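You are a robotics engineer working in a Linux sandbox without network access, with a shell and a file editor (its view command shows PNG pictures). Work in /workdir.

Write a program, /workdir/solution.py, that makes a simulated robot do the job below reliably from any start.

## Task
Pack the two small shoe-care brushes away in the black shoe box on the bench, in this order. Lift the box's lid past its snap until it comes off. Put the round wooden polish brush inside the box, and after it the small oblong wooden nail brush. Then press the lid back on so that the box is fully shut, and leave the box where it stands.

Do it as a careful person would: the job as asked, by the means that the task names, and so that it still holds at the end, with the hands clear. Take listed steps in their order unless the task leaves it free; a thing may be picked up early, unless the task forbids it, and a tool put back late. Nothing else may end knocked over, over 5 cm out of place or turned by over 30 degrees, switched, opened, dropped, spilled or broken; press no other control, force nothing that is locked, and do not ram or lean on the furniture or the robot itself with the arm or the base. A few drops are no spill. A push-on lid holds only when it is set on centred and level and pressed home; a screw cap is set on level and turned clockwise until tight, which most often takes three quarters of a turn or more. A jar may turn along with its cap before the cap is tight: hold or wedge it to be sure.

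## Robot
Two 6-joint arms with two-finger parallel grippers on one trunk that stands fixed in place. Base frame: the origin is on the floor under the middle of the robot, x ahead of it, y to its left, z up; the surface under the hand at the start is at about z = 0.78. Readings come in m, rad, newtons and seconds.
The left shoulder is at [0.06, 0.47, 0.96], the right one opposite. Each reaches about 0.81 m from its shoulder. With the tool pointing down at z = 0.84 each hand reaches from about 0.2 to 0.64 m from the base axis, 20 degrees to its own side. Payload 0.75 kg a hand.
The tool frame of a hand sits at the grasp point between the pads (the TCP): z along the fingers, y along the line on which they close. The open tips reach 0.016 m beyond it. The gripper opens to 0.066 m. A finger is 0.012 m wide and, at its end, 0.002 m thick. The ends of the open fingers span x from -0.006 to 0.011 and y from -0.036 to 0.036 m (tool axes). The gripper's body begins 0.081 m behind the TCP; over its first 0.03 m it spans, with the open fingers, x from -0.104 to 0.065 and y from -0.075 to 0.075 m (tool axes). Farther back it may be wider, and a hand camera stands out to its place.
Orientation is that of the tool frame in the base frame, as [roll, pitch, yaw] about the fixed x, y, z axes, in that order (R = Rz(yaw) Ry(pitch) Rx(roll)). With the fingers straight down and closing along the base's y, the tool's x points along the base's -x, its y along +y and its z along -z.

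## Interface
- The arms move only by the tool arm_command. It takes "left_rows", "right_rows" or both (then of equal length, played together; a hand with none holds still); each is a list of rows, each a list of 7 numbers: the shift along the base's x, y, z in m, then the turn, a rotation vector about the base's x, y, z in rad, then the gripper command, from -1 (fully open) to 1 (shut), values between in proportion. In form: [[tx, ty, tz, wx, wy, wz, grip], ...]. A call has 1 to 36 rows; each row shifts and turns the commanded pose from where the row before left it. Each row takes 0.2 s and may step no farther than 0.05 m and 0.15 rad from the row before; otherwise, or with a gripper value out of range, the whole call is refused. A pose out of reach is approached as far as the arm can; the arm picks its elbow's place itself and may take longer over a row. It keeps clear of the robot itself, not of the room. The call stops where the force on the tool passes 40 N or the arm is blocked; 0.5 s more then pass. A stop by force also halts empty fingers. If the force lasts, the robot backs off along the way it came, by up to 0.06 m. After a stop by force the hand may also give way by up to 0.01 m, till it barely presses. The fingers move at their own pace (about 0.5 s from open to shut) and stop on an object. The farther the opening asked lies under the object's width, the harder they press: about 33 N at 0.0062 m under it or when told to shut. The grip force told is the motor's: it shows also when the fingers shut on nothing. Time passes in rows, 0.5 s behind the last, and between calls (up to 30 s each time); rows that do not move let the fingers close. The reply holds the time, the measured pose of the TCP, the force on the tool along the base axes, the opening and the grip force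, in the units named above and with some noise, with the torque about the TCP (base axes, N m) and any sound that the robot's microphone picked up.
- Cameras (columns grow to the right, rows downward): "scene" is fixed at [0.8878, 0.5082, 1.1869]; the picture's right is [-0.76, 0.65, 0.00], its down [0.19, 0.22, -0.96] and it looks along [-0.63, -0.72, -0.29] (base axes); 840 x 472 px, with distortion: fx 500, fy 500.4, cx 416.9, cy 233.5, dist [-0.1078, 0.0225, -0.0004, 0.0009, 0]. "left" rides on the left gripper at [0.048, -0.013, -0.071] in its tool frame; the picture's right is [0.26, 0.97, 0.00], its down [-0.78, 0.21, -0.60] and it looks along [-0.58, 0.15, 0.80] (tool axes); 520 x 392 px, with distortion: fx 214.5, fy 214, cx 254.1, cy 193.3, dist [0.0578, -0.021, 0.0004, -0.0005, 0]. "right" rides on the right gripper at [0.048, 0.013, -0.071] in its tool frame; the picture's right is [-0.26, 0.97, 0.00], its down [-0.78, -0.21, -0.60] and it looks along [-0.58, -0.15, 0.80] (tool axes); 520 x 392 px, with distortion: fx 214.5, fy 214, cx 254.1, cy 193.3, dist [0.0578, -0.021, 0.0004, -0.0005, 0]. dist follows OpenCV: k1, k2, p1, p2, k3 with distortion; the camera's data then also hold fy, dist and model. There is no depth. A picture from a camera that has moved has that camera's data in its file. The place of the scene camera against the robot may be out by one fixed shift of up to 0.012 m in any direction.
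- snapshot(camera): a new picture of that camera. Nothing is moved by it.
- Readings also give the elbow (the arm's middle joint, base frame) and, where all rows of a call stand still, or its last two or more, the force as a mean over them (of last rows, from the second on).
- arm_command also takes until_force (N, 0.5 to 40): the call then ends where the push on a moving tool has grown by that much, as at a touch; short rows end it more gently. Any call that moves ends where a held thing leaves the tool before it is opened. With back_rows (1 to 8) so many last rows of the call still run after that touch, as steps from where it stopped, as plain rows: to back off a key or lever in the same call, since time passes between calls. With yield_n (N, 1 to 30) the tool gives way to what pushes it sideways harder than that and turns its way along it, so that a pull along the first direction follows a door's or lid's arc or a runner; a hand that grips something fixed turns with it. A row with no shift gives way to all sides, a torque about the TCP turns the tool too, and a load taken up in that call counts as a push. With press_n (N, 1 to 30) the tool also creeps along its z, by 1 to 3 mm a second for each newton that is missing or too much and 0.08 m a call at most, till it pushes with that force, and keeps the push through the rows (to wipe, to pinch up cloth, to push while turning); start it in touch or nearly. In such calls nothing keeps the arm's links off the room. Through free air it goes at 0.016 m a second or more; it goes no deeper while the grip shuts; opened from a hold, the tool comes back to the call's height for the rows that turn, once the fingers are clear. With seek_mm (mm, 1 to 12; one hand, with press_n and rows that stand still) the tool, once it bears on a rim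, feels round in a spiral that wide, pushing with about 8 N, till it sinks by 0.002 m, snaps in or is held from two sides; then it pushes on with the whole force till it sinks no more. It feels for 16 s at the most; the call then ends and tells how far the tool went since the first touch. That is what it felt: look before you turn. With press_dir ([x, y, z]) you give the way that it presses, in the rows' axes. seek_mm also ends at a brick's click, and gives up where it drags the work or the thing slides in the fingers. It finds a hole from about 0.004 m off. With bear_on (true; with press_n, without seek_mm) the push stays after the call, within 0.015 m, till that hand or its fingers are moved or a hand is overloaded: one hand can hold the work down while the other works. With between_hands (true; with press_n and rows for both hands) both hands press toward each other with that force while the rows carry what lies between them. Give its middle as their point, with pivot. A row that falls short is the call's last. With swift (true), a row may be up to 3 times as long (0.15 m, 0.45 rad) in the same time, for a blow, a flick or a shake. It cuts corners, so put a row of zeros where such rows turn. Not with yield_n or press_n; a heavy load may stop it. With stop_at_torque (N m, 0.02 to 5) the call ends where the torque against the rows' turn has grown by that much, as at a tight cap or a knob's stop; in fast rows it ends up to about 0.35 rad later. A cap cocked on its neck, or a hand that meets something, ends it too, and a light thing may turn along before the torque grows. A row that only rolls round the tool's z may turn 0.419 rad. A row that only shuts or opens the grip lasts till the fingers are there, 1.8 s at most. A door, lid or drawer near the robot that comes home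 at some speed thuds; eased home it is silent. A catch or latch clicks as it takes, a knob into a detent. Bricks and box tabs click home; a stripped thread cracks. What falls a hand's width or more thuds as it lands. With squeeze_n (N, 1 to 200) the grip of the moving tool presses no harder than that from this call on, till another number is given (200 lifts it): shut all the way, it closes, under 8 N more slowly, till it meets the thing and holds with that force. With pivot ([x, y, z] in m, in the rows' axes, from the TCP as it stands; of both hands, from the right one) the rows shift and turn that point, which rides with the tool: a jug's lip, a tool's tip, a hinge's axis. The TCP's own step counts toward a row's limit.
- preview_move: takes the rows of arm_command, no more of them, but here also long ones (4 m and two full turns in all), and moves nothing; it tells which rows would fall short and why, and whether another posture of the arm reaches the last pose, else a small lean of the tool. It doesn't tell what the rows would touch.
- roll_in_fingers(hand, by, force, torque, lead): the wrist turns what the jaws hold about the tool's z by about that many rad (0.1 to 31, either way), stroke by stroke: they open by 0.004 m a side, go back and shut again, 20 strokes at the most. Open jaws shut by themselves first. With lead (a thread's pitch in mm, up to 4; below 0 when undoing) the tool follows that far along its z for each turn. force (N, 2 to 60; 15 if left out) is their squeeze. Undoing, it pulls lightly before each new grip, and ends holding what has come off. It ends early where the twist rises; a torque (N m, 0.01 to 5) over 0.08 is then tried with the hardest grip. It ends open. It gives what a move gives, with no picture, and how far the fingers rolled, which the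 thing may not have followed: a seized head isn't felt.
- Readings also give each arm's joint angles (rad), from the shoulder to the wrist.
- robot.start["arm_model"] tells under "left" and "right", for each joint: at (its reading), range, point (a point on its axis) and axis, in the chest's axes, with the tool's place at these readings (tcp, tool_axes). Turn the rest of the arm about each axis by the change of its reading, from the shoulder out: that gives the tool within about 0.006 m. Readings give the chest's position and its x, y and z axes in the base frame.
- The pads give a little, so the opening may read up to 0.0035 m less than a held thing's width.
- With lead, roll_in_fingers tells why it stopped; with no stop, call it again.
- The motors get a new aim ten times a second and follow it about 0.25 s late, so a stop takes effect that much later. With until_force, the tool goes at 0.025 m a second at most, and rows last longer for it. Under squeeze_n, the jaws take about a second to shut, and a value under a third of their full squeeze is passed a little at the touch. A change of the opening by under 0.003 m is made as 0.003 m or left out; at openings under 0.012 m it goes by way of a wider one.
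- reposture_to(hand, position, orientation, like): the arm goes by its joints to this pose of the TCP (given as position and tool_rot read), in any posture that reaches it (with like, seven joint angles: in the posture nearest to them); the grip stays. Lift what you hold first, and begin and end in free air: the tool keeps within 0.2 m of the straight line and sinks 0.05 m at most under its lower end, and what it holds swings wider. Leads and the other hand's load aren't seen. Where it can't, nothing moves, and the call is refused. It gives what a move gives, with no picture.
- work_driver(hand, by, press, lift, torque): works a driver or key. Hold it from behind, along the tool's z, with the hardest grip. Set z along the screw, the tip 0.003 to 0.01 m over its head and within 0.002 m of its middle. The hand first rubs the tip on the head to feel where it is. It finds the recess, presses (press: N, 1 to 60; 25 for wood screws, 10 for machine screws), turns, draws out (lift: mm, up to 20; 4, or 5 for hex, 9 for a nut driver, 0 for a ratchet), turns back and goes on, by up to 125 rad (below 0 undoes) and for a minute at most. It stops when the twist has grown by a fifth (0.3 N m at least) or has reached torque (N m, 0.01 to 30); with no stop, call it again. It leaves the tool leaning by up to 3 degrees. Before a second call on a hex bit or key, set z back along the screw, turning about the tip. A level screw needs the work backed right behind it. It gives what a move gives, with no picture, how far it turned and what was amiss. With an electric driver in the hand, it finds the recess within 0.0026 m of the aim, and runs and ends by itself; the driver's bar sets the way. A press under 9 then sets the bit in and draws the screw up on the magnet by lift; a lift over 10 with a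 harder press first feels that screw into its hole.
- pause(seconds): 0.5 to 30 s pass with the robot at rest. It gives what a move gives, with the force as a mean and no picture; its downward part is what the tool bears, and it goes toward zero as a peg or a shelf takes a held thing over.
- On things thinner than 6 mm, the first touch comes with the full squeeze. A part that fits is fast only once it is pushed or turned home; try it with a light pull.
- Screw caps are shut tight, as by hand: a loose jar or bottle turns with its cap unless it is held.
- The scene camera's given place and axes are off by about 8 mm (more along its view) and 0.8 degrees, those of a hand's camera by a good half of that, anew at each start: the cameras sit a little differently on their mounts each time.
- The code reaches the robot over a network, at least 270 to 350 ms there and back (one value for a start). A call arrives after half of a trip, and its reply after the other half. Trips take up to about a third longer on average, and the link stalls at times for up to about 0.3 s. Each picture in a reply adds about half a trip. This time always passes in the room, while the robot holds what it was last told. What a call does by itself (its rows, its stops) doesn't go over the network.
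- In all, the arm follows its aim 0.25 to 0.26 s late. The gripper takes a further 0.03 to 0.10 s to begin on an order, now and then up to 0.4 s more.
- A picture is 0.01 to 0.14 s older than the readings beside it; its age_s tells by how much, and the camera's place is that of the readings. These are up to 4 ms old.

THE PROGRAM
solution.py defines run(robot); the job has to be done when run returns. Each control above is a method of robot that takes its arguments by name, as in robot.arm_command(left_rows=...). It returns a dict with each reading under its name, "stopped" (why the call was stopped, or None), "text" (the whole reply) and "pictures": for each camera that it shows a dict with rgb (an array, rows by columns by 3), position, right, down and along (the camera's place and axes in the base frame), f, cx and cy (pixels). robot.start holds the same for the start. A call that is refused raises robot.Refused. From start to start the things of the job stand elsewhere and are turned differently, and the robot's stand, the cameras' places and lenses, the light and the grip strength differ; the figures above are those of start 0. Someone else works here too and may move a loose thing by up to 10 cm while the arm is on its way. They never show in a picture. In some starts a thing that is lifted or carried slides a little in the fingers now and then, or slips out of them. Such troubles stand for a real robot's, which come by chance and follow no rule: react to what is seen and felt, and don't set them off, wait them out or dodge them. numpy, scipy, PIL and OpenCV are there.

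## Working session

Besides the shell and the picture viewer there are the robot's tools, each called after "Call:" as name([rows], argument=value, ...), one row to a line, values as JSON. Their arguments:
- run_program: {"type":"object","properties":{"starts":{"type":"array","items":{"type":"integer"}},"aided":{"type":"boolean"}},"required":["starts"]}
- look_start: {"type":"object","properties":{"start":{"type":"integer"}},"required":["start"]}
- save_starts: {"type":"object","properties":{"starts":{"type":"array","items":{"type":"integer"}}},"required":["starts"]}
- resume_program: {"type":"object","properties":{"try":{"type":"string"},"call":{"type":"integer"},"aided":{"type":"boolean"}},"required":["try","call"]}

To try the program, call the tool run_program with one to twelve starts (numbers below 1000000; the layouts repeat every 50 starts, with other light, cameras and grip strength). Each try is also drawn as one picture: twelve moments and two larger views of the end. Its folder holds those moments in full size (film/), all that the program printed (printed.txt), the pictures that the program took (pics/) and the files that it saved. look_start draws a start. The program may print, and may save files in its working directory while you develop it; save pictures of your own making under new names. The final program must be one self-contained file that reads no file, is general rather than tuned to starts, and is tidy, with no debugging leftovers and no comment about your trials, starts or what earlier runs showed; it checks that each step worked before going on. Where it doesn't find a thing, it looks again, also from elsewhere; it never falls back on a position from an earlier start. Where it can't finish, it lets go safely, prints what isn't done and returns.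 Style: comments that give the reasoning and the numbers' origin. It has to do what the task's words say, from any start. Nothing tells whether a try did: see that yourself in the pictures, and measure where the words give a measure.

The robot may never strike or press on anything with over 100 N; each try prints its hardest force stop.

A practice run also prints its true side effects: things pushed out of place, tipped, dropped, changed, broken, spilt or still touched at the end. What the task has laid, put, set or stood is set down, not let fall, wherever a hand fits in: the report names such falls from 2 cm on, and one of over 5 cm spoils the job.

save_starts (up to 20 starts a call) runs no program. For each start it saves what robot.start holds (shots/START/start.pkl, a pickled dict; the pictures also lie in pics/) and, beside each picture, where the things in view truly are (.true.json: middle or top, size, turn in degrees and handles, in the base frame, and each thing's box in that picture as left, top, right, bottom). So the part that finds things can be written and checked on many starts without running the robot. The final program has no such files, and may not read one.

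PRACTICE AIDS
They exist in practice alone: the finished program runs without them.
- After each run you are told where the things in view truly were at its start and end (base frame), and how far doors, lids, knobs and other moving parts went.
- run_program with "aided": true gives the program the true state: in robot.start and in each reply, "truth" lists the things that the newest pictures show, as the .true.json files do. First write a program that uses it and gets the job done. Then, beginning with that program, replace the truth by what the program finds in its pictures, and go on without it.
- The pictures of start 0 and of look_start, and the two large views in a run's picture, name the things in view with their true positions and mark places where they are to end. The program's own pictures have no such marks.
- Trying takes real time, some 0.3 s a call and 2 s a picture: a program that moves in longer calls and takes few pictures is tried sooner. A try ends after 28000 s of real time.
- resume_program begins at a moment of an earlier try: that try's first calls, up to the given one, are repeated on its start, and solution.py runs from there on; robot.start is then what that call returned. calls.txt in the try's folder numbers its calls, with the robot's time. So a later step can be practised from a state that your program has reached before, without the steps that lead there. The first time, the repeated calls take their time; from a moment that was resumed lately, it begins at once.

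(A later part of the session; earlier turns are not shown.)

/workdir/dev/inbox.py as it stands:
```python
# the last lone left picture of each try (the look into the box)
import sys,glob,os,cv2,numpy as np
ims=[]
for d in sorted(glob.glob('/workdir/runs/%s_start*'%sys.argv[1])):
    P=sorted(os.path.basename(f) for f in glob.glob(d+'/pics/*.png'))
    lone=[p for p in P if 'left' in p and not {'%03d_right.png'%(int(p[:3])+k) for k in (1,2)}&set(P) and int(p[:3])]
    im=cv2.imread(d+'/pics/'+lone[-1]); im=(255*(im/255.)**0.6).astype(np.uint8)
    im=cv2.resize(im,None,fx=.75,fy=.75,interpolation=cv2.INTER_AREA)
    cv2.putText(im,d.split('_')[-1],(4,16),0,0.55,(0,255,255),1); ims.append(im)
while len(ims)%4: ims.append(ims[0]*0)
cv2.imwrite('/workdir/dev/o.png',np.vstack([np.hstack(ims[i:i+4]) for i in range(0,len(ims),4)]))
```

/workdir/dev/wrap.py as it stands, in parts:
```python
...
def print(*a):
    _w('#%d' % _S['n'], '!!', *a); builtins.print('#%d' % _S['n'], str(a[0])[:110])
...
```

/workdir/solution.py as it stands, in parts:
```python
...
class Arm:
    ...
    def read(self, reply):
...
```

```bash
cd /workdir; cat src/c_view.py src/e_brush.py
```

```text
# ---------------------------------------------------------------- pictures

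def camera_frame(picture):
    axes = np.array([picture["right"], picture["down"], picture["along"]]).T
    return Pose(picture["position"], exp(log(axes)))


def colour_gains(picture):
    """Factors for red, green and blue that take out a camera's cast and give it a usual brightness.

    Seen from above the bench, the less red half of a picture is colourless: fingers, box, floor, wall.
    """
    rgb = cv2.blur(picture["rgb"].astype(np.float32), (5, 5)).reshape(-1, 3)
    redness = rgb[:, 0] / (rgb[:, 2] + 1)
    grey = rgb[redness < np.median(redness)].mean(0)
    return grey.mean() / grey * 90 / rgb.mean()


class View:
    """A picture, taken by a camera (x right, y down, z along) that is mounted on a frame."""

    def __init__(self, picture, pose, mount=Pose()):
        self.pose, self.mount = pose, mount
        self.K = np.array([[picture["f"], 0, picture["cx"]],
                           [0, picture.get("fy", picture["f"]), picture["cy"]], [0, 0, 1]], float)
        self.dist = np.array(picture.get("dist", np.zeros(5)), float)
        self.rgb = cv2.GaussianBlur(picture["rgb"].astype(np.float32), (0, 0), 0.8) * picture.get("gains", 1)
        self.full_red = picture.get("full_red", 255) * picture.get("gains", [1])[0]
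        self.free = np.ones(self.rgb.shape[:2], np.uint8)      # 0 where the fingers are
        # Bench and card are brown, 30 levels or more redder than blue even in shadow, and the
        # room's walls are bright; the box and the fingers are colourless and dark.
        red, green, blue = np.moveaxis(self.rgb, -1, 0)
        self.brown = np.clip((red - blue - 8) / (0.15 * red + 35), 0, 1)
        self.light = (self.brown + np.clip((self.rgb.max(-1) - 30) / 160, 0, 1)) / 2
        self.hue = (green - blue) / np.maximum(red - blue, 1)      # 0 is red, 1 yellow

    @property
    def camera(self):
        return self.pose * self.mount

    def pixels(self, points):
        x, y, z = np.moveaxis(self.camera.inverse().at(points), -1, 0)
        x, y = x / np.maximum(z, 1e-3), y / np.maximum(z, 1e-3)
        k1, k2, p1, p2, k3 = self.dist
        r2 = np.minimum(x * x + y * y, 2.6)     # past the picture's corners the polynomial folds back
        k = 1 + r2 * (k1 + r2 * (k2 + r2 * k3))
        dx, dy = np.clip(x, -2, 2), np.clip(y, -2, 2)
        bent = np.stack([x * k + 2 * p1 * dx * dy + p2 * (r2 + 2 * dx * dx),
                         y * k + p1 * (r2 + 2 * dy * dy) + 2 * p2 * dx * dy], -1)
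        return np.clip(bent * np.diag(self.K)[:2] + self.K[:2, 2], -3000, 3000)

    def on_level(self, pixels, z):
        """The points at height z that these pixels show."""
        flat = cv2.undistortPoints(np.array(pixels, float).reshape(-1, 1, 2), self.K, self.dist)[:, 0]
        rays = np.c_[flat, np.ones(len(flat))] @ self.camera.R.T
        return self.camera.p + rays * (z - self.camera.p[2]) / np.minimum(rays[:, 2:], -0.05)

    def sample(self, image, points):
        """Values of an image at an array of points, and where they are in free view."""
        u, v = np.moveaxis(self.pixels(points).astype(np.float32), -1, 0)
        seen = cv2.remap(self.free, u, v, cv2.INTER_NEAREST, borderValue=0) > 0
        return cv2.remap(image, u, v, cv2.INTER_LINEAR, borderMode=cv2.BORDER_REPLICATE), seen

    def mask(self, corners, margin):
        """The pixels that a block with these corners takes up, with a margin of pixels round it."""
        points = np.concatenate([np.linspace(*corners[[a, b]], 12) for a, b, *_ in EDGES])
        ahead = (points - self.camera.p) @ self.camera.R[:, 2] > 0.004
        mask = np.zeros_like(self.free)
        if ahead.any():
            hull = cv2.convexHull(self.pixels(points[ahead]).astype(np.int32))
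            cv2.fillConvexPoly(mask, hull, 1)
            cv2.polylines(mask, [hull], True, 1, 2 * margin)
        return mask

    def cover(self, corners, margin):
        self.free &= 1 - self.mask(corners, margin)


# Corner 4i+2j+k of a block lies on side i, j, k of its three axes; face 2a+s is side s of axis a.
SIDES = np.array([[i >> 2 & 1, i >> 1 & 1, i & 1] for i in range(8)])
FACES = [np.flatnonzero(SIDES[:, face // 2] == face % 2) for face in range(6)]
EDGES = [(*np.intersect1d(FACES[f], FACES[g]), f, g) for f in range(6) for g in range(f // 2 * 2 + 2, 6)]
BOTTOM, TOP = 4, 5
NOTHING, BLACK, CARD = range(3)


class Block:
    """A black convex body with six flat faces. All edges but the bottom ones are rounded by `radius`.

    A hollow one is open at the top, where it shows its inside of plain card.
    """

    def __init__(self, corners, radius=0.0, hollow=False):
        self.corners, self.radius, self.hollow = np.array(corners), radius, hollow
        self.middle = self.corners.mean(0)
        a, b, c, d = self.corners[FACES].transpose(1, 0, 2)
        normals = units(np.cross(d - a, c - b))
        self.normals = normals * np.sign(dots(normals, a - self.middle))[:, None]
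        self.levels = dots(self.normals, a)

    def met(self, points, eye):
        """What the lines of sight meet of the block on their way to these points."""
        rate = (points - eye) @ self.normals.T
        at = (self.levels - eye @ self.normals.T) / np.where(np.abs(rate) < 1e-9, 1e-9, rate)
        entries = np.where(rate < 0, at, 0)
        hit = entries.max(-1) < np.where(rate >= 0, at, 1).min(-1).clip(None, 1)
        return np.where(hit, np.where(self.hollow & (entries.argmax(-1) == TOP), CARD, BLACK), NOTHING)

    def outline(self, eye, spacing):
        """Points of the outline seen from `eye`, about `spacing` rad apart, and their way out."""
        facing = self.normals @ eye > self.levels
        points, outs = [np.zeros((0, 3))], [np.zeros((0, 3))]
        for a, b, f, g in EDGES:
            # Over the near rim the way out of the black leads into the opening.
            near_rim = self.hollow and g == TOP and facing[f] and facing[g]
            if facing[f] != facing[g] or near_rim:
                a, b = self.corners[[a, b]]
                line = np.linspace(a, b, 100)
                angle = np.cumsum(np.linalg.norm(np.diff(units(line - eye), axis=0), axis=1))
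                line = line[np.searchsorted(angle, np.arange(spacing / 2, angle[-1] - spacing / 4, spacing))]
                out = units(np.cross(b - a, line - eye))
                out *= np.sign(out @ (self.normals[g] + self.normals[f] * (-1 if near_rim else 1)))[:, None]
                rounding = self.radius * (BOTTOM not in (f, g))
                points.append(line + rounding * (out - self.normals[f] - self.normals[g]))
                outs.append(out)
        return np.concatenate(points), np.concatenate(outs)


def cuboid(size, middle=(0, 0, 0)):
    return (SIDES - 0.5) * size + middle


class Thing:
    """Blocks that are fixed in one frame, each given as the arguments of `Block`.

    A glossy thing mirrors the bench, and may look as brown as the bench does in shadow.
    """

    def __init__(self, pose, *parts, glossy=False):
        self.pose, self.parts, self.glossy = pose, parts, glossy

    def blocks(self):
        return [Block(self.pose.at(corners), *rest) for corners, *rest in self.parts]


def outlines(view, things):
    """The outline points that show: their things, the points, their ways out, and if matt black is inside."""
    eye, focal = view.camera.p, view.K[0, 0]
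    blocks = [(k, block) for k, thing in enumerate(things) for block in thing.blocks()]
    found = []
    for k, block in blocks:
        points, outs = block.outline(eye, 6 / focal)
        inside, outside = (eye + 50 * (units(points - eye) + outs * pixels / focal) for pixels in (-6, 2.5))
        shows = np.ones(len(points), bool)
        for _, other in blocks:
            if other is not block:
                shows &= (other.met(points, eye) == NOTHING) & (other.met(outside, eye) != BLACK)
        matt = (block.met(inside, eye) == BLACK) & (not things[k].glossy)
        found.append((np.full(shows.sum(), k), points[shows], outs[shows], matt[shows]))
    return map(np.concatenate, zip(*found))


def edge_strengths(view, points, steps, matt, reach):
    """Search across an outline, `reach` steps of a pixel to either side, for dark-to-light edges.

    Returns the edge's strength at each offset, whether the point itself is in free view, and
    whether brown shows there where the thing has to be black.
    """
    if not len(points):
        return np.zeros((0, 2 * reach + 1)), *np.zeros((2, 0), bool)
    offsets = np.arange(-reach - 6, reach + 4)[:, None]
    maps = np.dstack([view.light, view.hue, view.brown])
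    values, seen = view.sample(maps, points[:, None] + offsets * steps[:, None])
    means = np.moveaxis(values[:, :-2] + values[:, 1:-1] + values[:, 2:], -1, 0) / 3
    (light_in, hue_in, brown_in), (light_out, hue_out, brown_out) = means[..., 3:-4], means[..., 7:]
    # The black faces stay under 0.15 in brown; the bench has 0.3 or more even in their shadow.
    colourless = np.clip((0.4 - means[2, :, :-7]) / 0.25, 0, 1)
    black = (light_out - light_in) * np.clip(2 - 3 * light_in, 0, 1)
    # Where the open box shows its inside, yellow card meets the redder bench: 0.2 less in hue.
    card = np.minimum(1.5 * (hue_in - hue_out), 0.4) * (np.minimum(brown_in, brown_out) > 0.4)
    seen = seen[:, 1:-8] & seen[:, 9:]
    strength = np.where(matt[:, None], black * colourless, np.maximum(black, card)) * seen
    return strength.clip(0), seen[:, reach], seen[:, reach] & matt & (colourless[:, reach] == 0)


def best_shift(rates, strengths, state, reach, random):
    """The change of state that puts most of the outline on edges.

    Far from the answer the nearest edge is often the wrong one, so many states are tried at
    once, narrowing in on the best. Only changes that move the outline visibly are tried.
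    """
    _, sizes, ways = np.linalg.svd(rates / np.sqrt(len(rates)), full_matrices=False)
    ways = ways[:max(1, np.sum(sizes > 0.5))]
    mean = np.zeros(len(ways))
    root = np.diag(np.minimum(1.3, 0.45 * reach / sizes[:len(ways)]))
    for width in reach * np.array([0.16, 0.12, 0.09, 0.07, 0.05]):
        soft = cv2.dilate(strengths.clip(0, 0.3).astype(np.float32), np.ones((1, int(width) | 1)))
        soft = np.pad(gaussian_filter1d(soft, width / 2, axis=1), ((0, 0), (1, 1)))
        tries = mean + random.standard_normal((2000, len(ways))) @ root
        at = np.rint(tries @ ways @ rates.T).astype(int).clip(-reach - 1, reach + 1) + reach + 1
        total = tries @ ways + state
        best = tries[np.argsort(0.1 * dots(total, total) - soft[np.arange(len(rates)), at].sum(1))[:80]]
        mean = best.mean(0)
        root = 1.2 * np.linalg.cholesky(np.atleast_2d(np.cov(best.T)) + 1e-6 * np.eye(len(ways))).T
    return mean @ ways


Fit = namedtuple("Fit", "state covariance hits shares")


def fit_outlines(views, things, movers):
    """Shift and turn views and things until the outlines lie on the pictures' edges.

    `movers` gives for each view or thing that may move a matrix that makes its shift and turn
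    out of a common state, whose parts are expected to be 0 +- 1. The result holds for each
    thing the number of outline points on an edge, less two for each that the picture belies,
    and their share of those in free view.
    """
    starts = {mover: mover.pose for mover in movers}
    size = len(next(iter(movers.values())).T)
    state, information = np.zeros(size), np.eye(size)
    random = np.random.default_rng(0)
    for reach in (50, 20, 6, 3, 3):
        searches = []
        for view in views:
            owners, points, outs, matt = outlines(view, things)
            pixel = np.linalg.norm(points - view.camera.p, axis=1, keepdims=True) / view.K[0, 0]
            rates = np.zeros((len(points), size))
            for mover, matrix in movers.items():
                sign = np.array([mover is thing for thing in things])[owners, None] - 1.0 * (mover is view)
                rates += np.c_[outs, np.cross(points - mover.pose.p, outs)] @ matrix * sign / pixel
            searches.append((owners, rates, *edge_strengths(view, points, outs * pixel, matt, reach)))
        owners, rates, strengths, seen, wrong = map(np.concatenate, zip(*searches))
        useful = strengths.max(1) > 0.05
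        if useful.sum() < 3:
            return Fit(state, np.eye(size), *np.zeros((2, len(things))))
        if reach > 10:
            step = best_shift(rates[useful], strengths[useful], state, reach, random)
        else:
            at = strengths.argmax(1).clip(1, 2 * reach - 1)
            before, peak, after = (strengths[np.arange(len(at)), at + k] for k in (-1, 0, 1))
            offset = at - reach + (before - after) / np.minimum(2 * (before + after - 2 * peak), -1e-3)
            found = (peak > 0.1) & (peak >= before) & (peak >= after)
            step = np.zeros(size)
            for _ in range(5):
                # Neighbouring points share their errors, so each counts as 2 pixels uncertain.
                weight = found / (1 + ((offset - rates @ step) * 3 / reach) ** 2) / 2 ** 2
                information = (rates.T * weight) @ rates + np.eye(size)
                step = np.linalg.solve(information, (rates.T * weight) @ offset - state)
        state = state + step
        for mover, matrix in movers.items():
            mover.pose = starts[mover].plus(matrix @ state)
    on_edge = found & (np.abs(offset - rates @ step) < 1.5)
    hits, in_view = (np.bincount(owners, counts, len(things)) for counts in (on_edge - 2.0 * wrong, seen | on_edge))
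    return Fit(state, np.linalg.inv(information), hits.clip(0), hits.clip(0) / in_view.clip(1))


# ---------------------------------------------------------------- finding the brushes

def rings(profile, stretch=(0.0, 0.0)):
    """Points on rings (height, radius), each pulled apart by `stretch` into a rounded oblong."""
    angles = (np.arange(16) + 0.5) * np.pi / 8
    ways = np.c_[np.cos(angles), np.sin(angles)]
    return np.concatenate([np.c_[ways * radius + np.sign(ways) * stretch, np.full(16, z)] for z, radius in profile])


class Brush:
    """A brush: convex pieces of wood, its bristles, its long axis, and the ways it can rest.

    Each way is given as a tilt, the points at which it can then be gripped, its width there, and
    the turn (degrees) after which it looks the same again.
    """

    def __init__(self, name, wood, bristles, axis, ways):
        self.name, self.wood, self.bristles, self.axis = name, wood, bristles, axis
        self.points = np.concatenate([*wood, bristles])
        self.middle = np.array([0, 0, self.points[:, 2].max() / 2])
        self.rests = [Rest(Pose(-R @ self.middle * [1, 1, 0] - Z * (self.points @ R[2]).min(), R), *rest)
                      for R, *rest in ways]
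        # For trying its fit among other things: some of its points, and more along its sides.
        self.probes = np.r_[self.points[::3], self.points[::7] * [0.35, 1, 1]]


Rest = namedtuple("Rest", "pose grips width period")
# The profiles are fitted to the brushes' outlines in close pictures.
ROUND = Brush("round polish brush",
              [rings([(0.019, 0.022), (0.027, 0.022), (0.032, 0.0115)]),
               rings([(0.036, 0.0115), (0.052, 0.0165), (0.061, 0.011)])],
              rings([(0.0, 0.020), (0.019, 0.019)]), Z,
              [(np.eye(3), [(0, 0, 0.049)], 0.033, 1), (turn(Y, 95), [(0.003, 0, 0.022)], 0.044, 360)])
NAIL = Brush("nail brush",
             [rings([(0.016, 0.009), (0.019, 0.010), (0.031, 0.010), (0.034, 0.007)], (0.0375, 0.008))],
             rings([(0.0, 0.005), (0.015, 0.005)], (0.034, 0.008)), X,
             [(turn(X, roll), [(x, 0, z) for x in (0, -0.014, 0.014, -0.024, 0.024, -0.031, 0.031)], 0.036, period)
              for roll, z, period in ((0, 0.021, 180), (77, 0.017, 360), (180, 0.022, 180))])
# What a brush is matched as: its kind, how it rests, and its heading in steps of 20 degrees.
SHAPES = [(brush, rest, yaw) for brush in (ROUND, NAIL) for rest in brush.rests for yaw in range(0, rest.period, 20)]
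# These few do for a first search: on its side or back, the nail brush looks much as it does upright.
ROUGH = [(brush, rest, yaw) for brush, rest, yaw in SHAPES
         if rest is brush.rests[0] or (brush is ROUND and yaw % 60 == 0)]
GRAIN = 0.002       # m a pixel in a close-up


class Find(namedtuple("Find", "score brush rest yaw spot")):
    """A match at a spot on the bench. Brushes in full view score 0.65 to 1.2; shadows and shoes stay under 0.6."""

    @property
    def pose(self):
        return Pose(self.spot, turn(Z, self.yaw)) * self.rest.pose

    @property
    def middle(self):
        return self.pose.at(self.brush.middle)

    def visible(self, view):
        return view.sample(view.brown, self.pose.at(self.brush.points)[None])[1].mean()


def silhouette(view, brush, pose):
    """Masks of the brush's wood and of its bristles, as far as the wood leaves them in view."""
    wood, bristles = np.zeros((2, *view.free.shape), np.uint8)
    pieces = [(piece, 1) for piece in brush.wood] + [(brush.bristles, 0)]
    # From the far piece to the near one, so that each covers what lies behind it.
    for piece, is_wood in sorted(pieces, key=lambda it: -np.linalg.norm(pose.at(it[0].mean(0)) - view.camera.p)):
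        corners = cv2.convexHull(np.rint(view.pixels(pose.at(piece)) * 16).astype(np.int32))
        cv2.fillConvexPoly(wood, corners, is_wood, shift=4)
        cv2.fillConvexPoly(bristles, corners, 1 - is_wood, shift=4)
    return wood, bristles


def close_up(view, point, half):
    """What the camera would show if aimed at the point: GRAIN m a pixel there, `half` pixels each way."""
    camera = Pose(view.camera.p, tool_axes(point - view.camera.p, view.camera.R[:, 1]))
    f = np.linalg.norm(point - camera.p) / GRAIN
    v, u = np.mgrid[-half:half + 1, -half:half + 1] / f
    rgb, seen = view.sample(view.rgb, camera.at(np.dstack([u, v, np.ones_like(u)])))
    close = View(dict(rgb=rgb, f=f, cx=half, cy=half, full_red=view.full_red), camera)
    close.free = seen.astype(np.uint8)
    return close


def slopes(image):
    """Gradients as complex numbers. Squared, they are the same whichever side of an edge is lighter."""
    return (cv2.Sobel(image, cv2.CV_32F, 1, 0) + 1j * cv2.Sobel(image, cv2.CV_32F, 0, 1)) / 8


def cues(view, in_box):
    """Maps of edges (two), of what is neither wood nor ground, of wood's tint, and of bristles."""
    red, green, blue = np.moveaxis(view.rgb, -1, 0)
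    light, saturation = np.log(red + green + 20), 1 - blue / (red + 5)
    # Wood whose red is overexposed comes out pale, and of any hue.
    glaring = red > 0.94 * view.full_red
    brown = np.clip((red - blue - 6) / np.where(glaring, 15, 0.15 * red + 8) - 0.6, 0, 1)
    ground = (brown == 1) & (view.free > 0)
    if ground.sum() < 300:
        return np.zeros((5, *red.shape), np.float32)
    # The brushes' wood is yellower than the bench, and redder than the card, by about 0.08 in hue.
    off = (view.hue - np.median(view.hue[ground])) * (-1 if in_box else 1)
    foreign = np.maximum(1 - brown, np.clip(np.abs(off) / 0.1 - 2.5, 0, 1) * ~glaring)
    tint = np.clip(off / 0.06, 0, 1) * (1 - foreign)
    dark = np.clip((np.median(light[ground]) - light - 0.45) / 0.6, 0, 1)
    # Less their blurred copy, the pictures lose the soft edges of shadows. Each slope is given
    # in units of what the bench's grain makes.
    edges = [slopes(image - 0.8 * cv2.GaussianBlur(image, (0, 0), 3)) * gain
             for image, gain in ((light, 80), (view.hue, 200 * brown), (saturation, 200))]
    edge = sum(e * e for e in edges) / (sum(np.abs(e) ** 2 for e in edges) + 1)
    return np.float32([edge.real, edge.imag, foreign, tint, 2 * np.maximum(dark, foreign) - 1]) * view.free


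def template(view, find):
    """Weights for the maps of `cues` where a brush would show, and their upper left corner."""
    masks = silhouette(view, find.brush, find.pose)
    x, y, width, height = cv2.boundingRect(masks[0] | masks[1])
    x, y = max(x - 5, 0), max(y - 5, 0)
    wood, bristles = (cv2.GaussianBlur(np.float32(mask[y:y + height + 10, x:x + width + 10]), (0, 0), 0.8)
                      for mask in masks)
    own = wood + bristles
    around = cv2.dilate(own, np.ones((9, 9))) - cv2.dilate(own, np.ones((3, 3)))
    outer, inner = slopes(own), slopes(bristles)
    edge = np.where(np.abs(outer) > np.abs(inner), outer, inner) ** 2
    totals = np.abs(edge).sum(), bristles.sum() + 0.1 * wood.sum(), wood.sum(), around.sum()
    edge, bristles, wood, around = (part / max(total, 1) for part, total in zip((edge, bristles, wood, around), totals))
    # The outline counts most, since it is the same in any light.
    return np.float32([edge.real, edge.imag, -0.4 * (wood + around), 0.35 * (wood - around),
                       0.15 * (bristles - bristles.sum() * wood)]), x, y


def match(view, in_box, spot, shapes, reach):
    """The shape that fits best within `reach` m of the spot, as measured across the line of sight."""
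    reach = int(reach / GRAIN)
    view = close_up(view, spot + 0.02 * Z, reach + 33)
    maps, finds = cues(view, in_box), []
    for shape in shapes:
        find = Find(0, *shape, spot)
        weights, x, y = template(view, find)
        left, top = max(x - reach, 0), max(y - reach, 0)
        window = maps[:, top:y + weights.shape[1] + reach, left:x + weights.shape[2] + reach]
        scores = sum(cv2.matchTemplate(*pair, cv2.TM_CCORR) for pair in zip(window, weights))
        _, score, _, (u, v) = cv2.minMaxLoc(scores)
        found = view.on_level(view.pixels(find.middle) + [u + left - x, v + top - y], find.middle[2])
        # A brush stands on its bristles unless another pose fits clearly better.
        finds.append(Find(score - 0.15 * (find.rest is not find.brush.rests[0]), *shape, spot + found[0] - find.middle))
    return max(finds, key=lambda find: find.score)


def follow(view, in_box, find, reach):
    """Match a brush anew near where it was found, ever more finely."""
    for step in (8, 3, 1.5):
        find = match(view, in_box, find.spot, [(find.brush, find.rest, find.yaw + k * step) for k in (0, -1, 1)], reach)
        reach = 0.008
    return find


def find_brushes(view, in_box, allowed):
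    """Search the view tile by tile for brushes, at the points for which `allowed` holds."""
    view = copy.copy(view)
    pixels = np.mgrid[20:view.free.shape[1]:48, 28:view.free.shape[0]:48].reshape(2, -1).T
    ground = cv2.dilate(view.free & (view.brown > 0.5), np.ones((21, 21)))[pixels[:, 1], pixels[:, 0]]
    points = view.on_level(pixels[ground > 0], BENCH + 0.02)
    ranges = np.linalg.norm(points - view.camera.p, axis=1)
    tiles = [k for k, point in enumerate(points) if ranges[k] < 0.6 and allowed(point, 0.04)]
    rough, finds = {}, []
    for _ in range(4 if tiles else 0):
        # Half a tile is 0.12 rad wide.
        rough = {k: rough.get(k) or match(view, in_box, points[k] - 0.02 * Z, ROUGH, 0.12 * ranges[k]) for k in tiles}
        find = max(rough.values(), key=lambda find: find.score)
        if find.score < 0.35:
            break
        find = follow(view, in_box, match(view, in_box, find.spot, SHAPES, 0.03), 0.008)
        if find.score > 0.55 and allowed(find.middle, 0):
            finds.append(find)
        view.free = view.free & ~cv2.dilate(np.maximum(*silhouette(view, find.brush, find.pose)), np.ones((5, 5)))
        rough = {k: other for k, other in rough.items() if apart(other.spot, find.spot) > 0.08}
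    return finds
```

```bash
cd /workdir; cat src/g_eyes.py; sed -n 40,90p src/a_geom.py
```

```text
# ---------------------------------------------------------------- keeping track by the hand cameras

Shot = namedtuple("Shot", "arm picture reading J opening other")


class Sight(namedtuple("Sight", "box lid offsets covariance hits shares surprise")):
    """The box and the lid as fitted to some shots; hits and shares are for the two in turn.

    The lid's pose is in the right hand's frame while that holds it, else in the box's frame.
    """

    def fits(self, k, hits):
        # A wrong fit covers under half of an outline. But the box's foot may be lost in its own
        # shadow, so less will do for a box that is found within three deviations of its place.
        return self.hits[k] >= hits and self.shares[k] > (0.3 if k == 0 and self.surprise < 3 else 0.55)

    @property
    def merit(self):
        return np.dot(self.hits, self.shares)


class Eyes:
    """Where the box and the hands truly are: a Kalman filter fed with the box's outline.

    Its state is the error of each joint's reading (left, right) and the box's x, y and yaw.
    """

    def __init__(self, body):
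        self.body = body
        pictures = body.robot.start["pictures"]
        self.given = {arm: arm.reading.inverse() * camera_frame(pictures[arm.side]) for arm in body.arms}
        self.gains = {arm: colour_gains(pictures[arm.side]) for arm in body.arms}
        self.mounts, self.mounted = dict(self.given), set()
        self.slots = dict(zip(body.arms, (slice(0, 6), slice(6, 12))))
        self.last_q = {arm: arm.q for arm in body.arms}
        self.box, self.lid = None, SHUT
        # Joint errors of 1.5 degrees make up the hands' stated error of 2 to 6 degrees.
        self.covariance = np.diag(np.r_[np.full(12, np.radians(1.5)), 0.03, 0.03, 0.2] ** 2)

    def shoot(self, arm, picture=None):
        if picture is None:
            reply = self.body.robot.snapshot(camera=arm.side)
            self.body.listen(reply)
            picture = reply["pictures"][arm.side]
        # Play and sag make the joints' errors wander as the posture changes.
        wander = min(0.002 + 0.02 * np.abs(arm.q - self.last_q[arm]).max(), 0.012)
        self.covariance[self.slots[arm], self.slots[arm]] += wander ** 2 * np.eye(6)
        self.last_q[arm] = arm.q
        other = next(other for other in self.body.arms if other is not arm)
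        return Shot(arm, dict(picture, gains=self.gains[arm]), camera_frame(picture) * self.given[arm].inverse(),
                    arm.J, arm.opening, (other.pose, other.opening))

    def box_may_have_moved(self, shift, yaw):
        self.covariance[12:, 12:] += np.diag([shift, shift, yaw]) ** 2

    def view(self, shot):
        view = View(shot.picture, shot.reading.plus(shot.J @ shot.arm.offset), self.mounts[shot.arm])
        other_pose, other_opening = shot.other
        for piece in (0, 1):
            for corners, _ in finger_parts(shot.opening, piece):
                view.cover(view.pose.at(corners), 3)
            for corners, _ in finger_parts(other_opening, piece):
                view.cover(other_pose.at(corners), 6)
        for corners in HAND:
            view.cover(other_pose.at(corners), 6)
        if shot.arm is self.body.left and shot.arm.load:
            view.cover(view.pose.at(BRUSH_IN_HAND), 3)
        return view

    def viewpoint(self, arm, spot, tried=()):
        """The hand pose, well above everything and away from those tried, that best sees round a spot."""
        view = View(self.body.robot.start["pictures"][arm.side], Pose(), self.mounts[arm])
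        for corners, _ in finger_parts(FULL_OPENING, 0) + finger_parts(FULL_OPENING, 1):
            view.cover(corners, 1)
        view.free = cv2.erode(view.free, np.ones((31, 31)), borderValue=0)
        random = np.random.default_rng(0)
        R = leaning(*random.uniform([0, -45, -30], [360, 45, 30], (20000, 3)).T)
        p = spot * [1, 1, 0] + random.uniform([-0.18, -0.18, 0.975], [0.12, 0.18, 1.05], (20000, 3))
        near = reaches(arm, p, R, max(EASY_REACH, np.percentile(arm.stretch(p, R), 1)))
        p, R = p[near], R[near]
        eyes = p + R @ view.mount.p
        points = spot + random.standard_normal((60, 3)) * [0.03, 0.03, 0.01]
        inside = over_box(self.box, spot)
        points = points[over_box(self.box, points) == inside]
        box, lid = Thing(self.box, BOX_PART, lid_part(self.lid)).blocks()
        seen = (view.sample(view.brown, (points - p[:, None]) @ R)[1] & (lid.met(points, eyes[:, None]) == NOTHING)
                & (box.met(points, eyes[:, None]) == (CARD if inside else NOTHING)))
        turns = Rotation.from_matrix(R @ arm.pose.R.T).magnitude()
        score = seen.mean(1) - 1.5 * np.linalg.norm(eyes - spot, axis=1) - 0.04 * turns
        for pose in tried:
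            score -= 0.5 * (np.linalg.norm(eyes - pose.at(view.mount.p), axis=1) < 0.06)
        return Pose(p[score.argmax()], R[score.argmax()])

    def fit_mount(self, shots):
        """Find a camera's true place on its hand from where it sees the open finger tips."""
        arm = shots[0].arm
        views = [View(shot.picture, self.given[arm]) for shot in shots]
        fingers = Thing(Pose(), *finger_parts(shots[0].opening, 0), glossy=True)
        # The stated errors: some 4 mm, more along the view, and half a degree.
        root = np.kron(np.eye(2), self.given[arm].R) * [0.004, 0.004, 0.007, 0.007, 0.007, 0.007]
        fit = fit_outlines(views, [fingers], dict.fromkeys(views, root))
        # A third of the model's outline lies across the fingers, and dark things hide more.
        if fit.shares[0] > 0.35:
            self.mounts[arm] = views[0].camera
            self.mounted.add(arm)

    def sight(self, shots, box=None, lid=None, loose=False):
        """Fit the box to the shots, without believing the result yet.

        The lid is fitted apart from the box if it is held, or if a guess `lid` is given. Unless
        it is taken to be `loose`, it only moves as far as the fingers or the box's walls let it.
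        """
        right, box = self.body.right, box or self.box
        root = np.pad(np.linalg.cholesky(self.covariance), ((0, 0), (0, 6)))
        views = [self.view(shot) for shot in shots]
        movers = {view: shot.J @ root[self.slots[shot.arm]] for view, shot in zip(views, shots)}
        things = [Thing(box, BOX_PART, *([] if lid or right.load else [lid_part(self.lid)]))]
        movers[things[0]] = np.eye(6)[:, [0, 1, 5]] @ root[12:]
        own = np.eye(21)[15:]
        if right.load:
            things.append(Thing(right.pose, lid_part(right.load)))
            # A lid that slides in the pinch droops and swings, but it cannot roll.
            play = np.diag([0.003, 0.006, 0.003, 0.1, 0.015, 0.06] if loose
                           else [0.001, 0.004, 0.001, 0.015, 0.01, 0.005])
            movers[things[1]] = play @ own + right.J @ root[self.slots[right]]
        elif lid:
            things.append(Thing(box * lid, LID_PART))
            play = np.diag([0.012, 0.015, 0.012, 0.07, 0.07, 0.05] if loose else [0.001] * 3 + [0.005] * 3)
            if not loose and lid is not SHUT:
                shift = max(shift_of(lid), 0)
                play[:, 1] = (box * astride(shift + 0.015)).minus(box * astride(shift))
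            movers[things[1]] = play @ own + movers[things[0]]
        fit = fit_outlines(views, things, movers)
        offsets = {arm: arm.offset + (root @ fit.state)[slot] for arm, slot in self.slots.items()}
        if right.load:
            lid = right.reading.plus(right.J @ offsets[right]).inverse() * things[1].pose * right.load
        elif lid:
            lid = things[0].pose.inverse() * things[1].pose
        return Sight(things[0].pose, lid, offsets, root @ fit.covariance @ root.T, fit.hits, fit.shares,
                     np.linalg.norm(fit.state[:15]))

    def believe(self, sight):
        self.box, self.covariance = sight.box, sight.covariance
        for arm, offset in sight.offsets.items():
            arm.offset = offset

    def look(self, shots):
        """Take over a sight in which the box's outline fits, and return it; else return None."""
        sight = self.sight(shots)
        if not sight.fits(0, 10):
            return None
        self.believe(sight)
        return sight

    def look_for_lid(self, shots, guided, loose):
        """Like `look`, with the lid fitted from each guess; from the loose ones only in doubt.

        A loose fit can bend toward wrong edges, so it has to be far better to be believed.
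        """
        def best(guesses, loose):
            return max((self.sight(shots, lid=guess, loose=loose) for guess in guesses), key=lambda it: it.merit)

        sight = best(guided, False)
        if sight.shares[1] < 0.72:
            other = best(loose, True)
            if other.fits(1, 25) and other.merit > 1.35 * sight.merit:
                sight = other
        if not sight.fits(0, 10) or sight.hits[1] < 25 or sight.shares[1] < 0.4:
            return None
        self.believe(sight)
        return sight

    def find_box(self, shots):
        """Fit the box afresh at each place where it may be, and believe the best fit if it is good."""
        self.covariance[12:], self.covariance[:, 12:] = 0, 0
        self.box_may_have_moved(0.02, 0.12)
        best = max((self.sight(shots, guess) for guess in self.guess_box(shots)), key=lambda sight: sight.merit)
        if best.hits[0] < 35 or best.shares[0] < 0.7:
            return False
        self.believe(best)
        return True

    def guess_box(self, shots):
        """Places for the box, from where on the whole bench the lid may be: colourless, with brown round it."""
        x, y, yaw = np.mgrid[0.3:0.75:0.015, -0.45:0.45:0.015, -90:90:10].reshape(3, -1)
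        inside = np.mgrid[-0.8:0.81:0.8, -0.84:0.85:0.42].reshape(2, -1).T * LID[:2] / 2
        sides = np.array([(1, 0)] * 5 + [(-1, 0)] * 5 + [(0, 1)] * 3 + [(0, -1)] * 3)
        along = np.r_[np.tile(np.linspace(-0.8, 0.8, 5), 2), np.tile([-0.7, 0, 0.7], 2)]
        outside = sides * (LID[:2] / 2 + 0.025) + np.abs(sides[:, ::-1]) * along[:, None] * LID[:2] / 2

        def turned(flat):
            return (flat @ [1, 1j]) * np.exp(1j * np.radians(yaw))[:, None]

        def placed(flat, z):
            spots = turned(flat) + (x + 1j * y)[:, None]
            return np.stack(np.broadcast_arrays(spots.real, spots.imag, z), -1)

        score = np.zeros(len(x))
        for view in map(self.view, shots):
            # Before a side that faces the camera the bench shows at its foot, else behind its top.
            to_eye = view.camera.p[:2] @ [1, 1j] - (x + 1j * y)[:, None] - turned(outside)
            z = np.where((to_eye * turned(sides).conj()).real > 0, BENCH, BENCH + BOX[2])
            for points, sign in ((placed(inside, BENCH + BOX[2]), -1), (placed(outside, z), 1)):
                for k in range(0, len(x), 20000):
                    brown, seen = view.sample(view.brown, points[k:k + 20000])
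                    # A point that disagrees tells more than one that agrees.
                    score[k:k + 20000] += np.sum(seen * (np.minimum(sign * (brown - 0.5), 0.4) * 2.5 - 0.4), 1)
        guesses = []
        for _ in range(6):
            k = score.argmax()
            guesses.append(Pose([x[k], y[k], BENCH], turn(Z, yaw[k])) * Pose(-self.lid.p * [1, 1, 0]))
            score[(np.hypot(x - x[k], y - y[k]) < 0.04) & (np.abs(yaw - yaw[k]) < 25)] = -np.inf
        return guesses
    return np.linalg.norm(a[:2] - b[:2])


def turn(axis, degrees):
    return Rotation.from_rotvec(unit(axis) * np.radians(degrees)).as_matrix()


def exp(rotvec):
    return Rotation.from_rotvec(rotvec).as_matrix()


def log(matrix):
    return Rotation.from_matrix(matrix).as_rotvec()


class Pose:
    """A rigid frame: origin p, axes in the columns of R."""

    def __init__(self, p=(0, 0, 0), R=np.eye(3)):
        self.p, self.R = np.array(p, float), np.array(R, float)

    def __mul__(self, other):
        return Pose(self.at(other.p), self.R @ other.R)

    def at(self, points):
        return np.asarray(points, float) @ self.R.T + self.p

    def inverse(self):
        return Pose(-self.p @ self.R, self.R.T)

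    def shifted(self, shift):
        return Pose(self.p + shift, self.R)

    def turned(self, R, about):
        return Pose(about + R @ (self.p - about), R @ self.R)

    def plus(self, step):
        """step: a shift and a rotation vector about the origin, both in the outer axes."""
        return Pose(self.p + step[:3], exp(step[3:]) @ self.R)

    def minus(self, other):
        return np.r_[self.p - other.p, log(self.R @ other.R.T)]


def tool_axes(fingers, closing):
    """Tool orientation from the way the fingers point (z) and the line they close on (y)."""
    z = unit(fingers)
    y = unit(np.asarray(closing, float) - z * np.dot(closing, z))
    return np.c_[np.cross(y, z), y, z]
```

```bash
cd /workdir; python3 dev/inbox.py 069; cmp solution.py old/final_d.py && cmp solution.py runs/069_start5099/solution.py && echo same; grep -h "Setback\|Not done" runs/06[5-9]_start*/printed.txt | sort | uniq -c; grep -l "left the tool" runs/06[5-9]_start*/printed.txt;  grep -l "cannot be reached" runs/06[5-9]_start*/printed.txt; grep -c Done runs/06[5-9]_start*/printed.txt | grep -c ":1"
```

```text
same
      1 Setback: a pose was out of reach
      2 Setback: stopped in row 4 (left hand): the held thing left the tool
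      1 Setback: stopped in row 6 (left hand): the held thing left the tool
      1 Setback: stopped in row 8 (right hand): the held thing left the tool
      1 Setback: the box is not where it was
      1 Setback: the nail brush cannot be reached
      7 Setback: the nail brush is not where it was
      2 Setback: the round polish brush cannot be reached
     12 Setback: the round polish brush is not where it was
runs/065_start5014/printed.txt
runs/066_start5011/printed.txt
runs/067_start5019/printed.txt
runs/068_start5029/printed.txt
runs/065_start5014/printed.txt
runs/067_start5015/printed.txt
runs/067_start5020/printed.txt
60
```

View /workdir/dev/o.png

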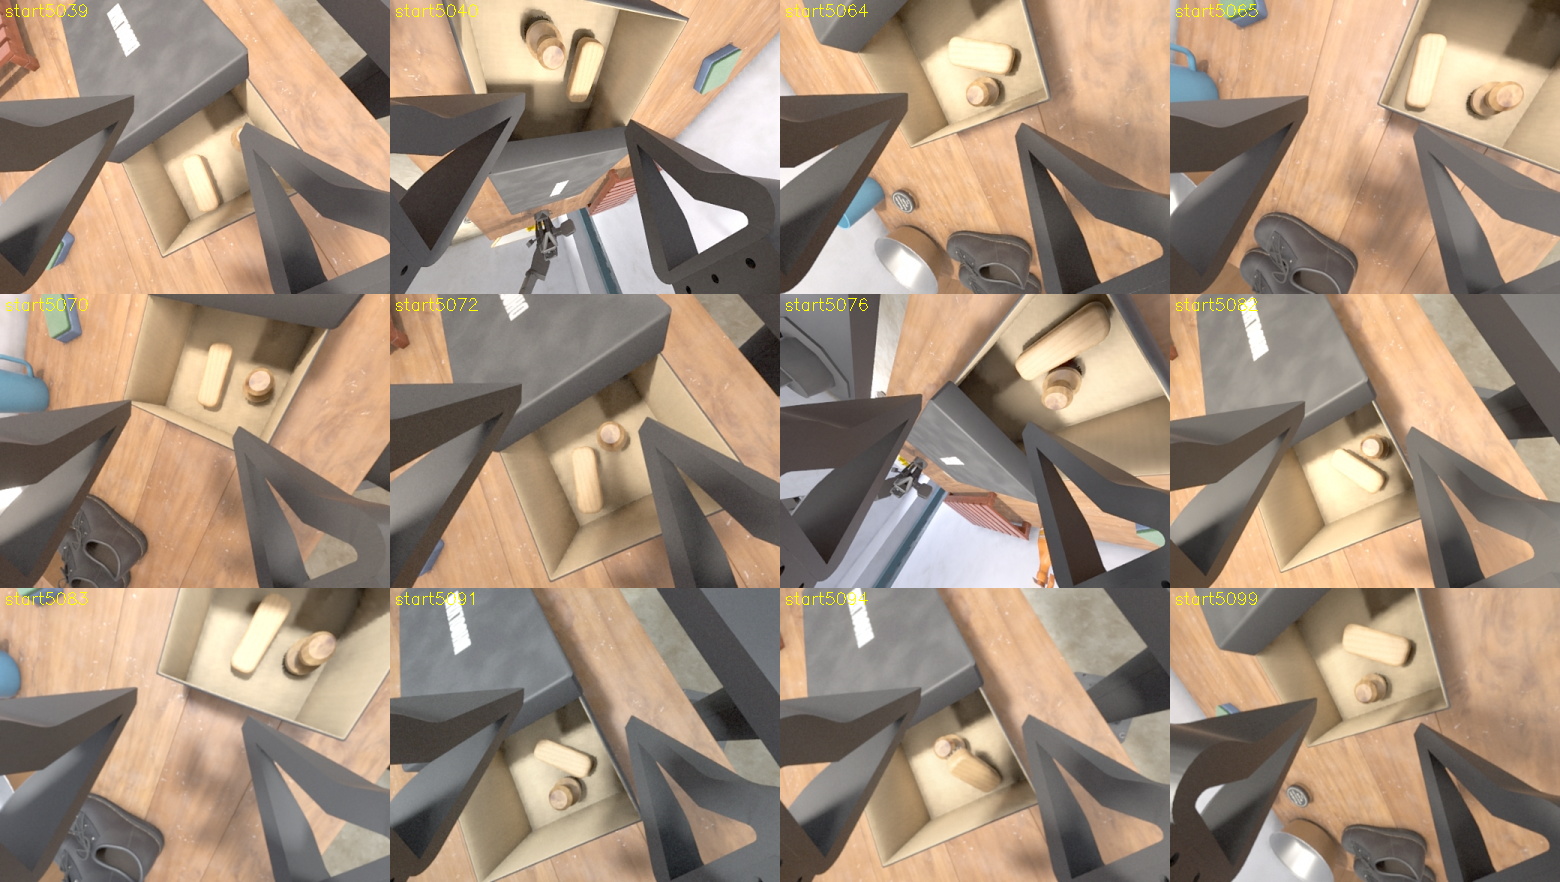

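```bash
cd /workdir; for r in $(ls runs | cut -d_ -f1 | sort -u | awk '$1>=43 && $1<=64'); do d=$(ls -d runs/${r}_* | head -1); echo "$r n=$(ls -d runs/${r}_* | wc -l) $(ls -d runs/${r}_* | sed 's/.*_start//' | tr '\n' ' ' | cut -c1-70) | truth-in-src=$(grep -c truth $d/solution.py) md5=$(md5sum < $d/solution.py | cut -c1-6) done=$(grep -l '^Done' runs/${r}_*/printed.txt | wc -l)"; done; md5sum old/final_*.py | cut -c1-6,33-; for d in runs/05[1-7]_*; do echo "== $d: $(tail -n 4 $d/printed.txt | cut -c1-110 | tr '\n' '|')"; done | cut -c1-330
```

```text
043 n=12 20 21 22 23 24 25 26 27 28 29 30 31  | truth-in-src=0 md5=e4b332 done=12
044 n=12 32 33 34 35 36 37 38 39 40 41 42 43  | truth-in-src=0 md5=e4b332 done=12
045 n=6 44 45 46 47 48 49  | truth-in-src=0 md5=e4b332 done=6
046 n=12 1007 1014 1019 1020 1024 1027 1031 1036 1049 35 44 49  | truth-in-src=4 md5=9f2970 done=0
047 n=12 1007 1014 1019 1020 1021 1022 1032 1041 1048 1049 119 49  | truth-in-src=4 md5=cfe9b0 done=0
048 n=1 49  | truth-in-src=1 md5=2ee1ab done=0
049 n=1 1041  | truth-in-src=1 md5=2ee1ab done=0
050 n=12 2003 2007 2011 2014 2019 2022 2030 2036 2041 2044 2048 2049  | truth-in-src=0 md5=ab6712 done=11
051 n=2 2022 2044  | truth-in-src=4 md5=a47840 done=0
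052 n=1 2022  | truth-in-src=1 md5=5878ae done=0
053 n=1 2022  | truth-in-src=1 md5=5878ae done=0
054 n=1 2022  | truth-in-src=1 md5=42cacf done=0
055 n=1 2022  | truth-in-src=4 md5=eeff61 done=0
056 n=1 2022  | truth-in-src=4 md5=5650e3 done=0
057 n=1 2044  | truth-in-src=4 md5=98c53e done=0
058 n=12 3000 3004 3006 3010 3013 3015 3017 3022 3024 3027 3031 3044  | truth-in-src=0 md5=c898e6 done=12
059 n=12 4001 4002 4005 4008 4009 4012 4014 4016 4018 4020 4021 4023  | truth-in-src=0 md5=c898e6 done=12
060 n=12 4025 4026 4028 4029 4032 4033 4034 4035 4037 4038 4039 4040  | truth-in-src=0 md5=c898e6 done=11
061 n=1 4025  | truth-in-src=1 md5=03ece3 done=0
062 n=1 4025  | truth-in-src=1 md5=03ece3 done=0
063 n=1 4026  | truth-in-src=4 md5=2d7426 done=0
064 n=1 4014  | truth-in-src=4 md5=898f75 done=0
e4b332  old/final_a.py
ab6712  old/final_b.py
c898e6  old/final_c.py
4de39a  old/final_d.py
== runs/051_start2022: #99 Setback: the nail brush is not where it was|#149 Done.|
== runs/051_start2044: #148 Done.|
== runs/052_start2022: chest position: [-0.0001, 0.0, 0.96]|chest axes: [[1.0, 0.0, 0.0], [0.0, 1.0, 0.0], [0.0, 0.0, 1.0]]|round polish brush [0.451, 0.008, 0.815] 83.0 0|nail brush [0.477, 0.23, 0.837] -60.0 2|
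== runs/053_start2022: heard: thud|stopped in row 23 (left hand): the held thing left the tool; the commanded pose is now the measured |round polish brush [0.451, 0.008, 0.815] 83.0 0|nail brush [0.539, 0.025, 0.801] -90.0 180|
== runs/054_start2022: 6 206.8 [ 495.  188. 1013.] 0.0351 24.1 None [(array([ 483.,  192., 1002.]), 4)]|8 208.7 [ 494.  175. 1015.] 0.0351 24.4 None [(array([ 483.,  176., 1005.]), 7)]|10 210.8 [ 497.  161. 1026.] 0.0367 0.1 None [(array([521., 148., 808.]), 160)]|12 212.8 [ 498.  159. 1027.] 0.0 18.7 stopped in row 1 (left hand
== runs/055_start2022:     self.given = {arm: arm.reading.inverse() * camera_frame(pictures[arm.side]) for arm in body.arms}|                                                            ~~~~~~~~^^^^^^^^^^|KeyError: 'right'||
== runs/056_start2022:     way = self.box.inverse().at(self.stand.p)[1]|                                ^^^^^^^^^^^^|AttributeError: 'NoneType' object has no attribute 'p'||
== runs/057_start2044: #19 Setback: the round polish brush cannot be reached|#108 Done.|
```

```bash
cd /workdir; for d in runs/0[0-4]*; do if ! grep -q "truth" $d/solution.py 2>/dev/null; then r=${d#runs/}; [ ${r:0:3} -lt 43 ] && echo "$d lines=$(wc -l < $d/solution.py) calls=$(wc -l < $d/calls.txt) $(head -c 100 $d/solution.py | tr '\n' ' ')"; fi; done; ls runs | head -8; python3 - <<'EOF'
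import ast
src=open('/workdir/solution.py').read()
ast.parse(src); print('ok', len(src.splitlines()))
EOF
```

```text
runs/013_start2 lines=237 calls=24 import cv2 import numpy as np from scipy.spatial.transform import Rotation  X, Y, Z = np.eye(3)   de
runs/014_start14 lines=816 calls=155 import itertools from collections import namedtuple  import cv2 import numpy as np from scipy.ndimag
runs/015_start12 lines=804 calls=24 import itertools from collections import namedtuple  import cv2 import numpy as np from scipy.ndimag
runs/016_start12 lines=804 calls=47 import itertools from collections import namedtuple  import cv2 import numpy as np from scipy.ndimag
002_start1
003_start1
004_start12
005_start12
006_start12
007_start12
008_start12
009_start12
ok 1875
```

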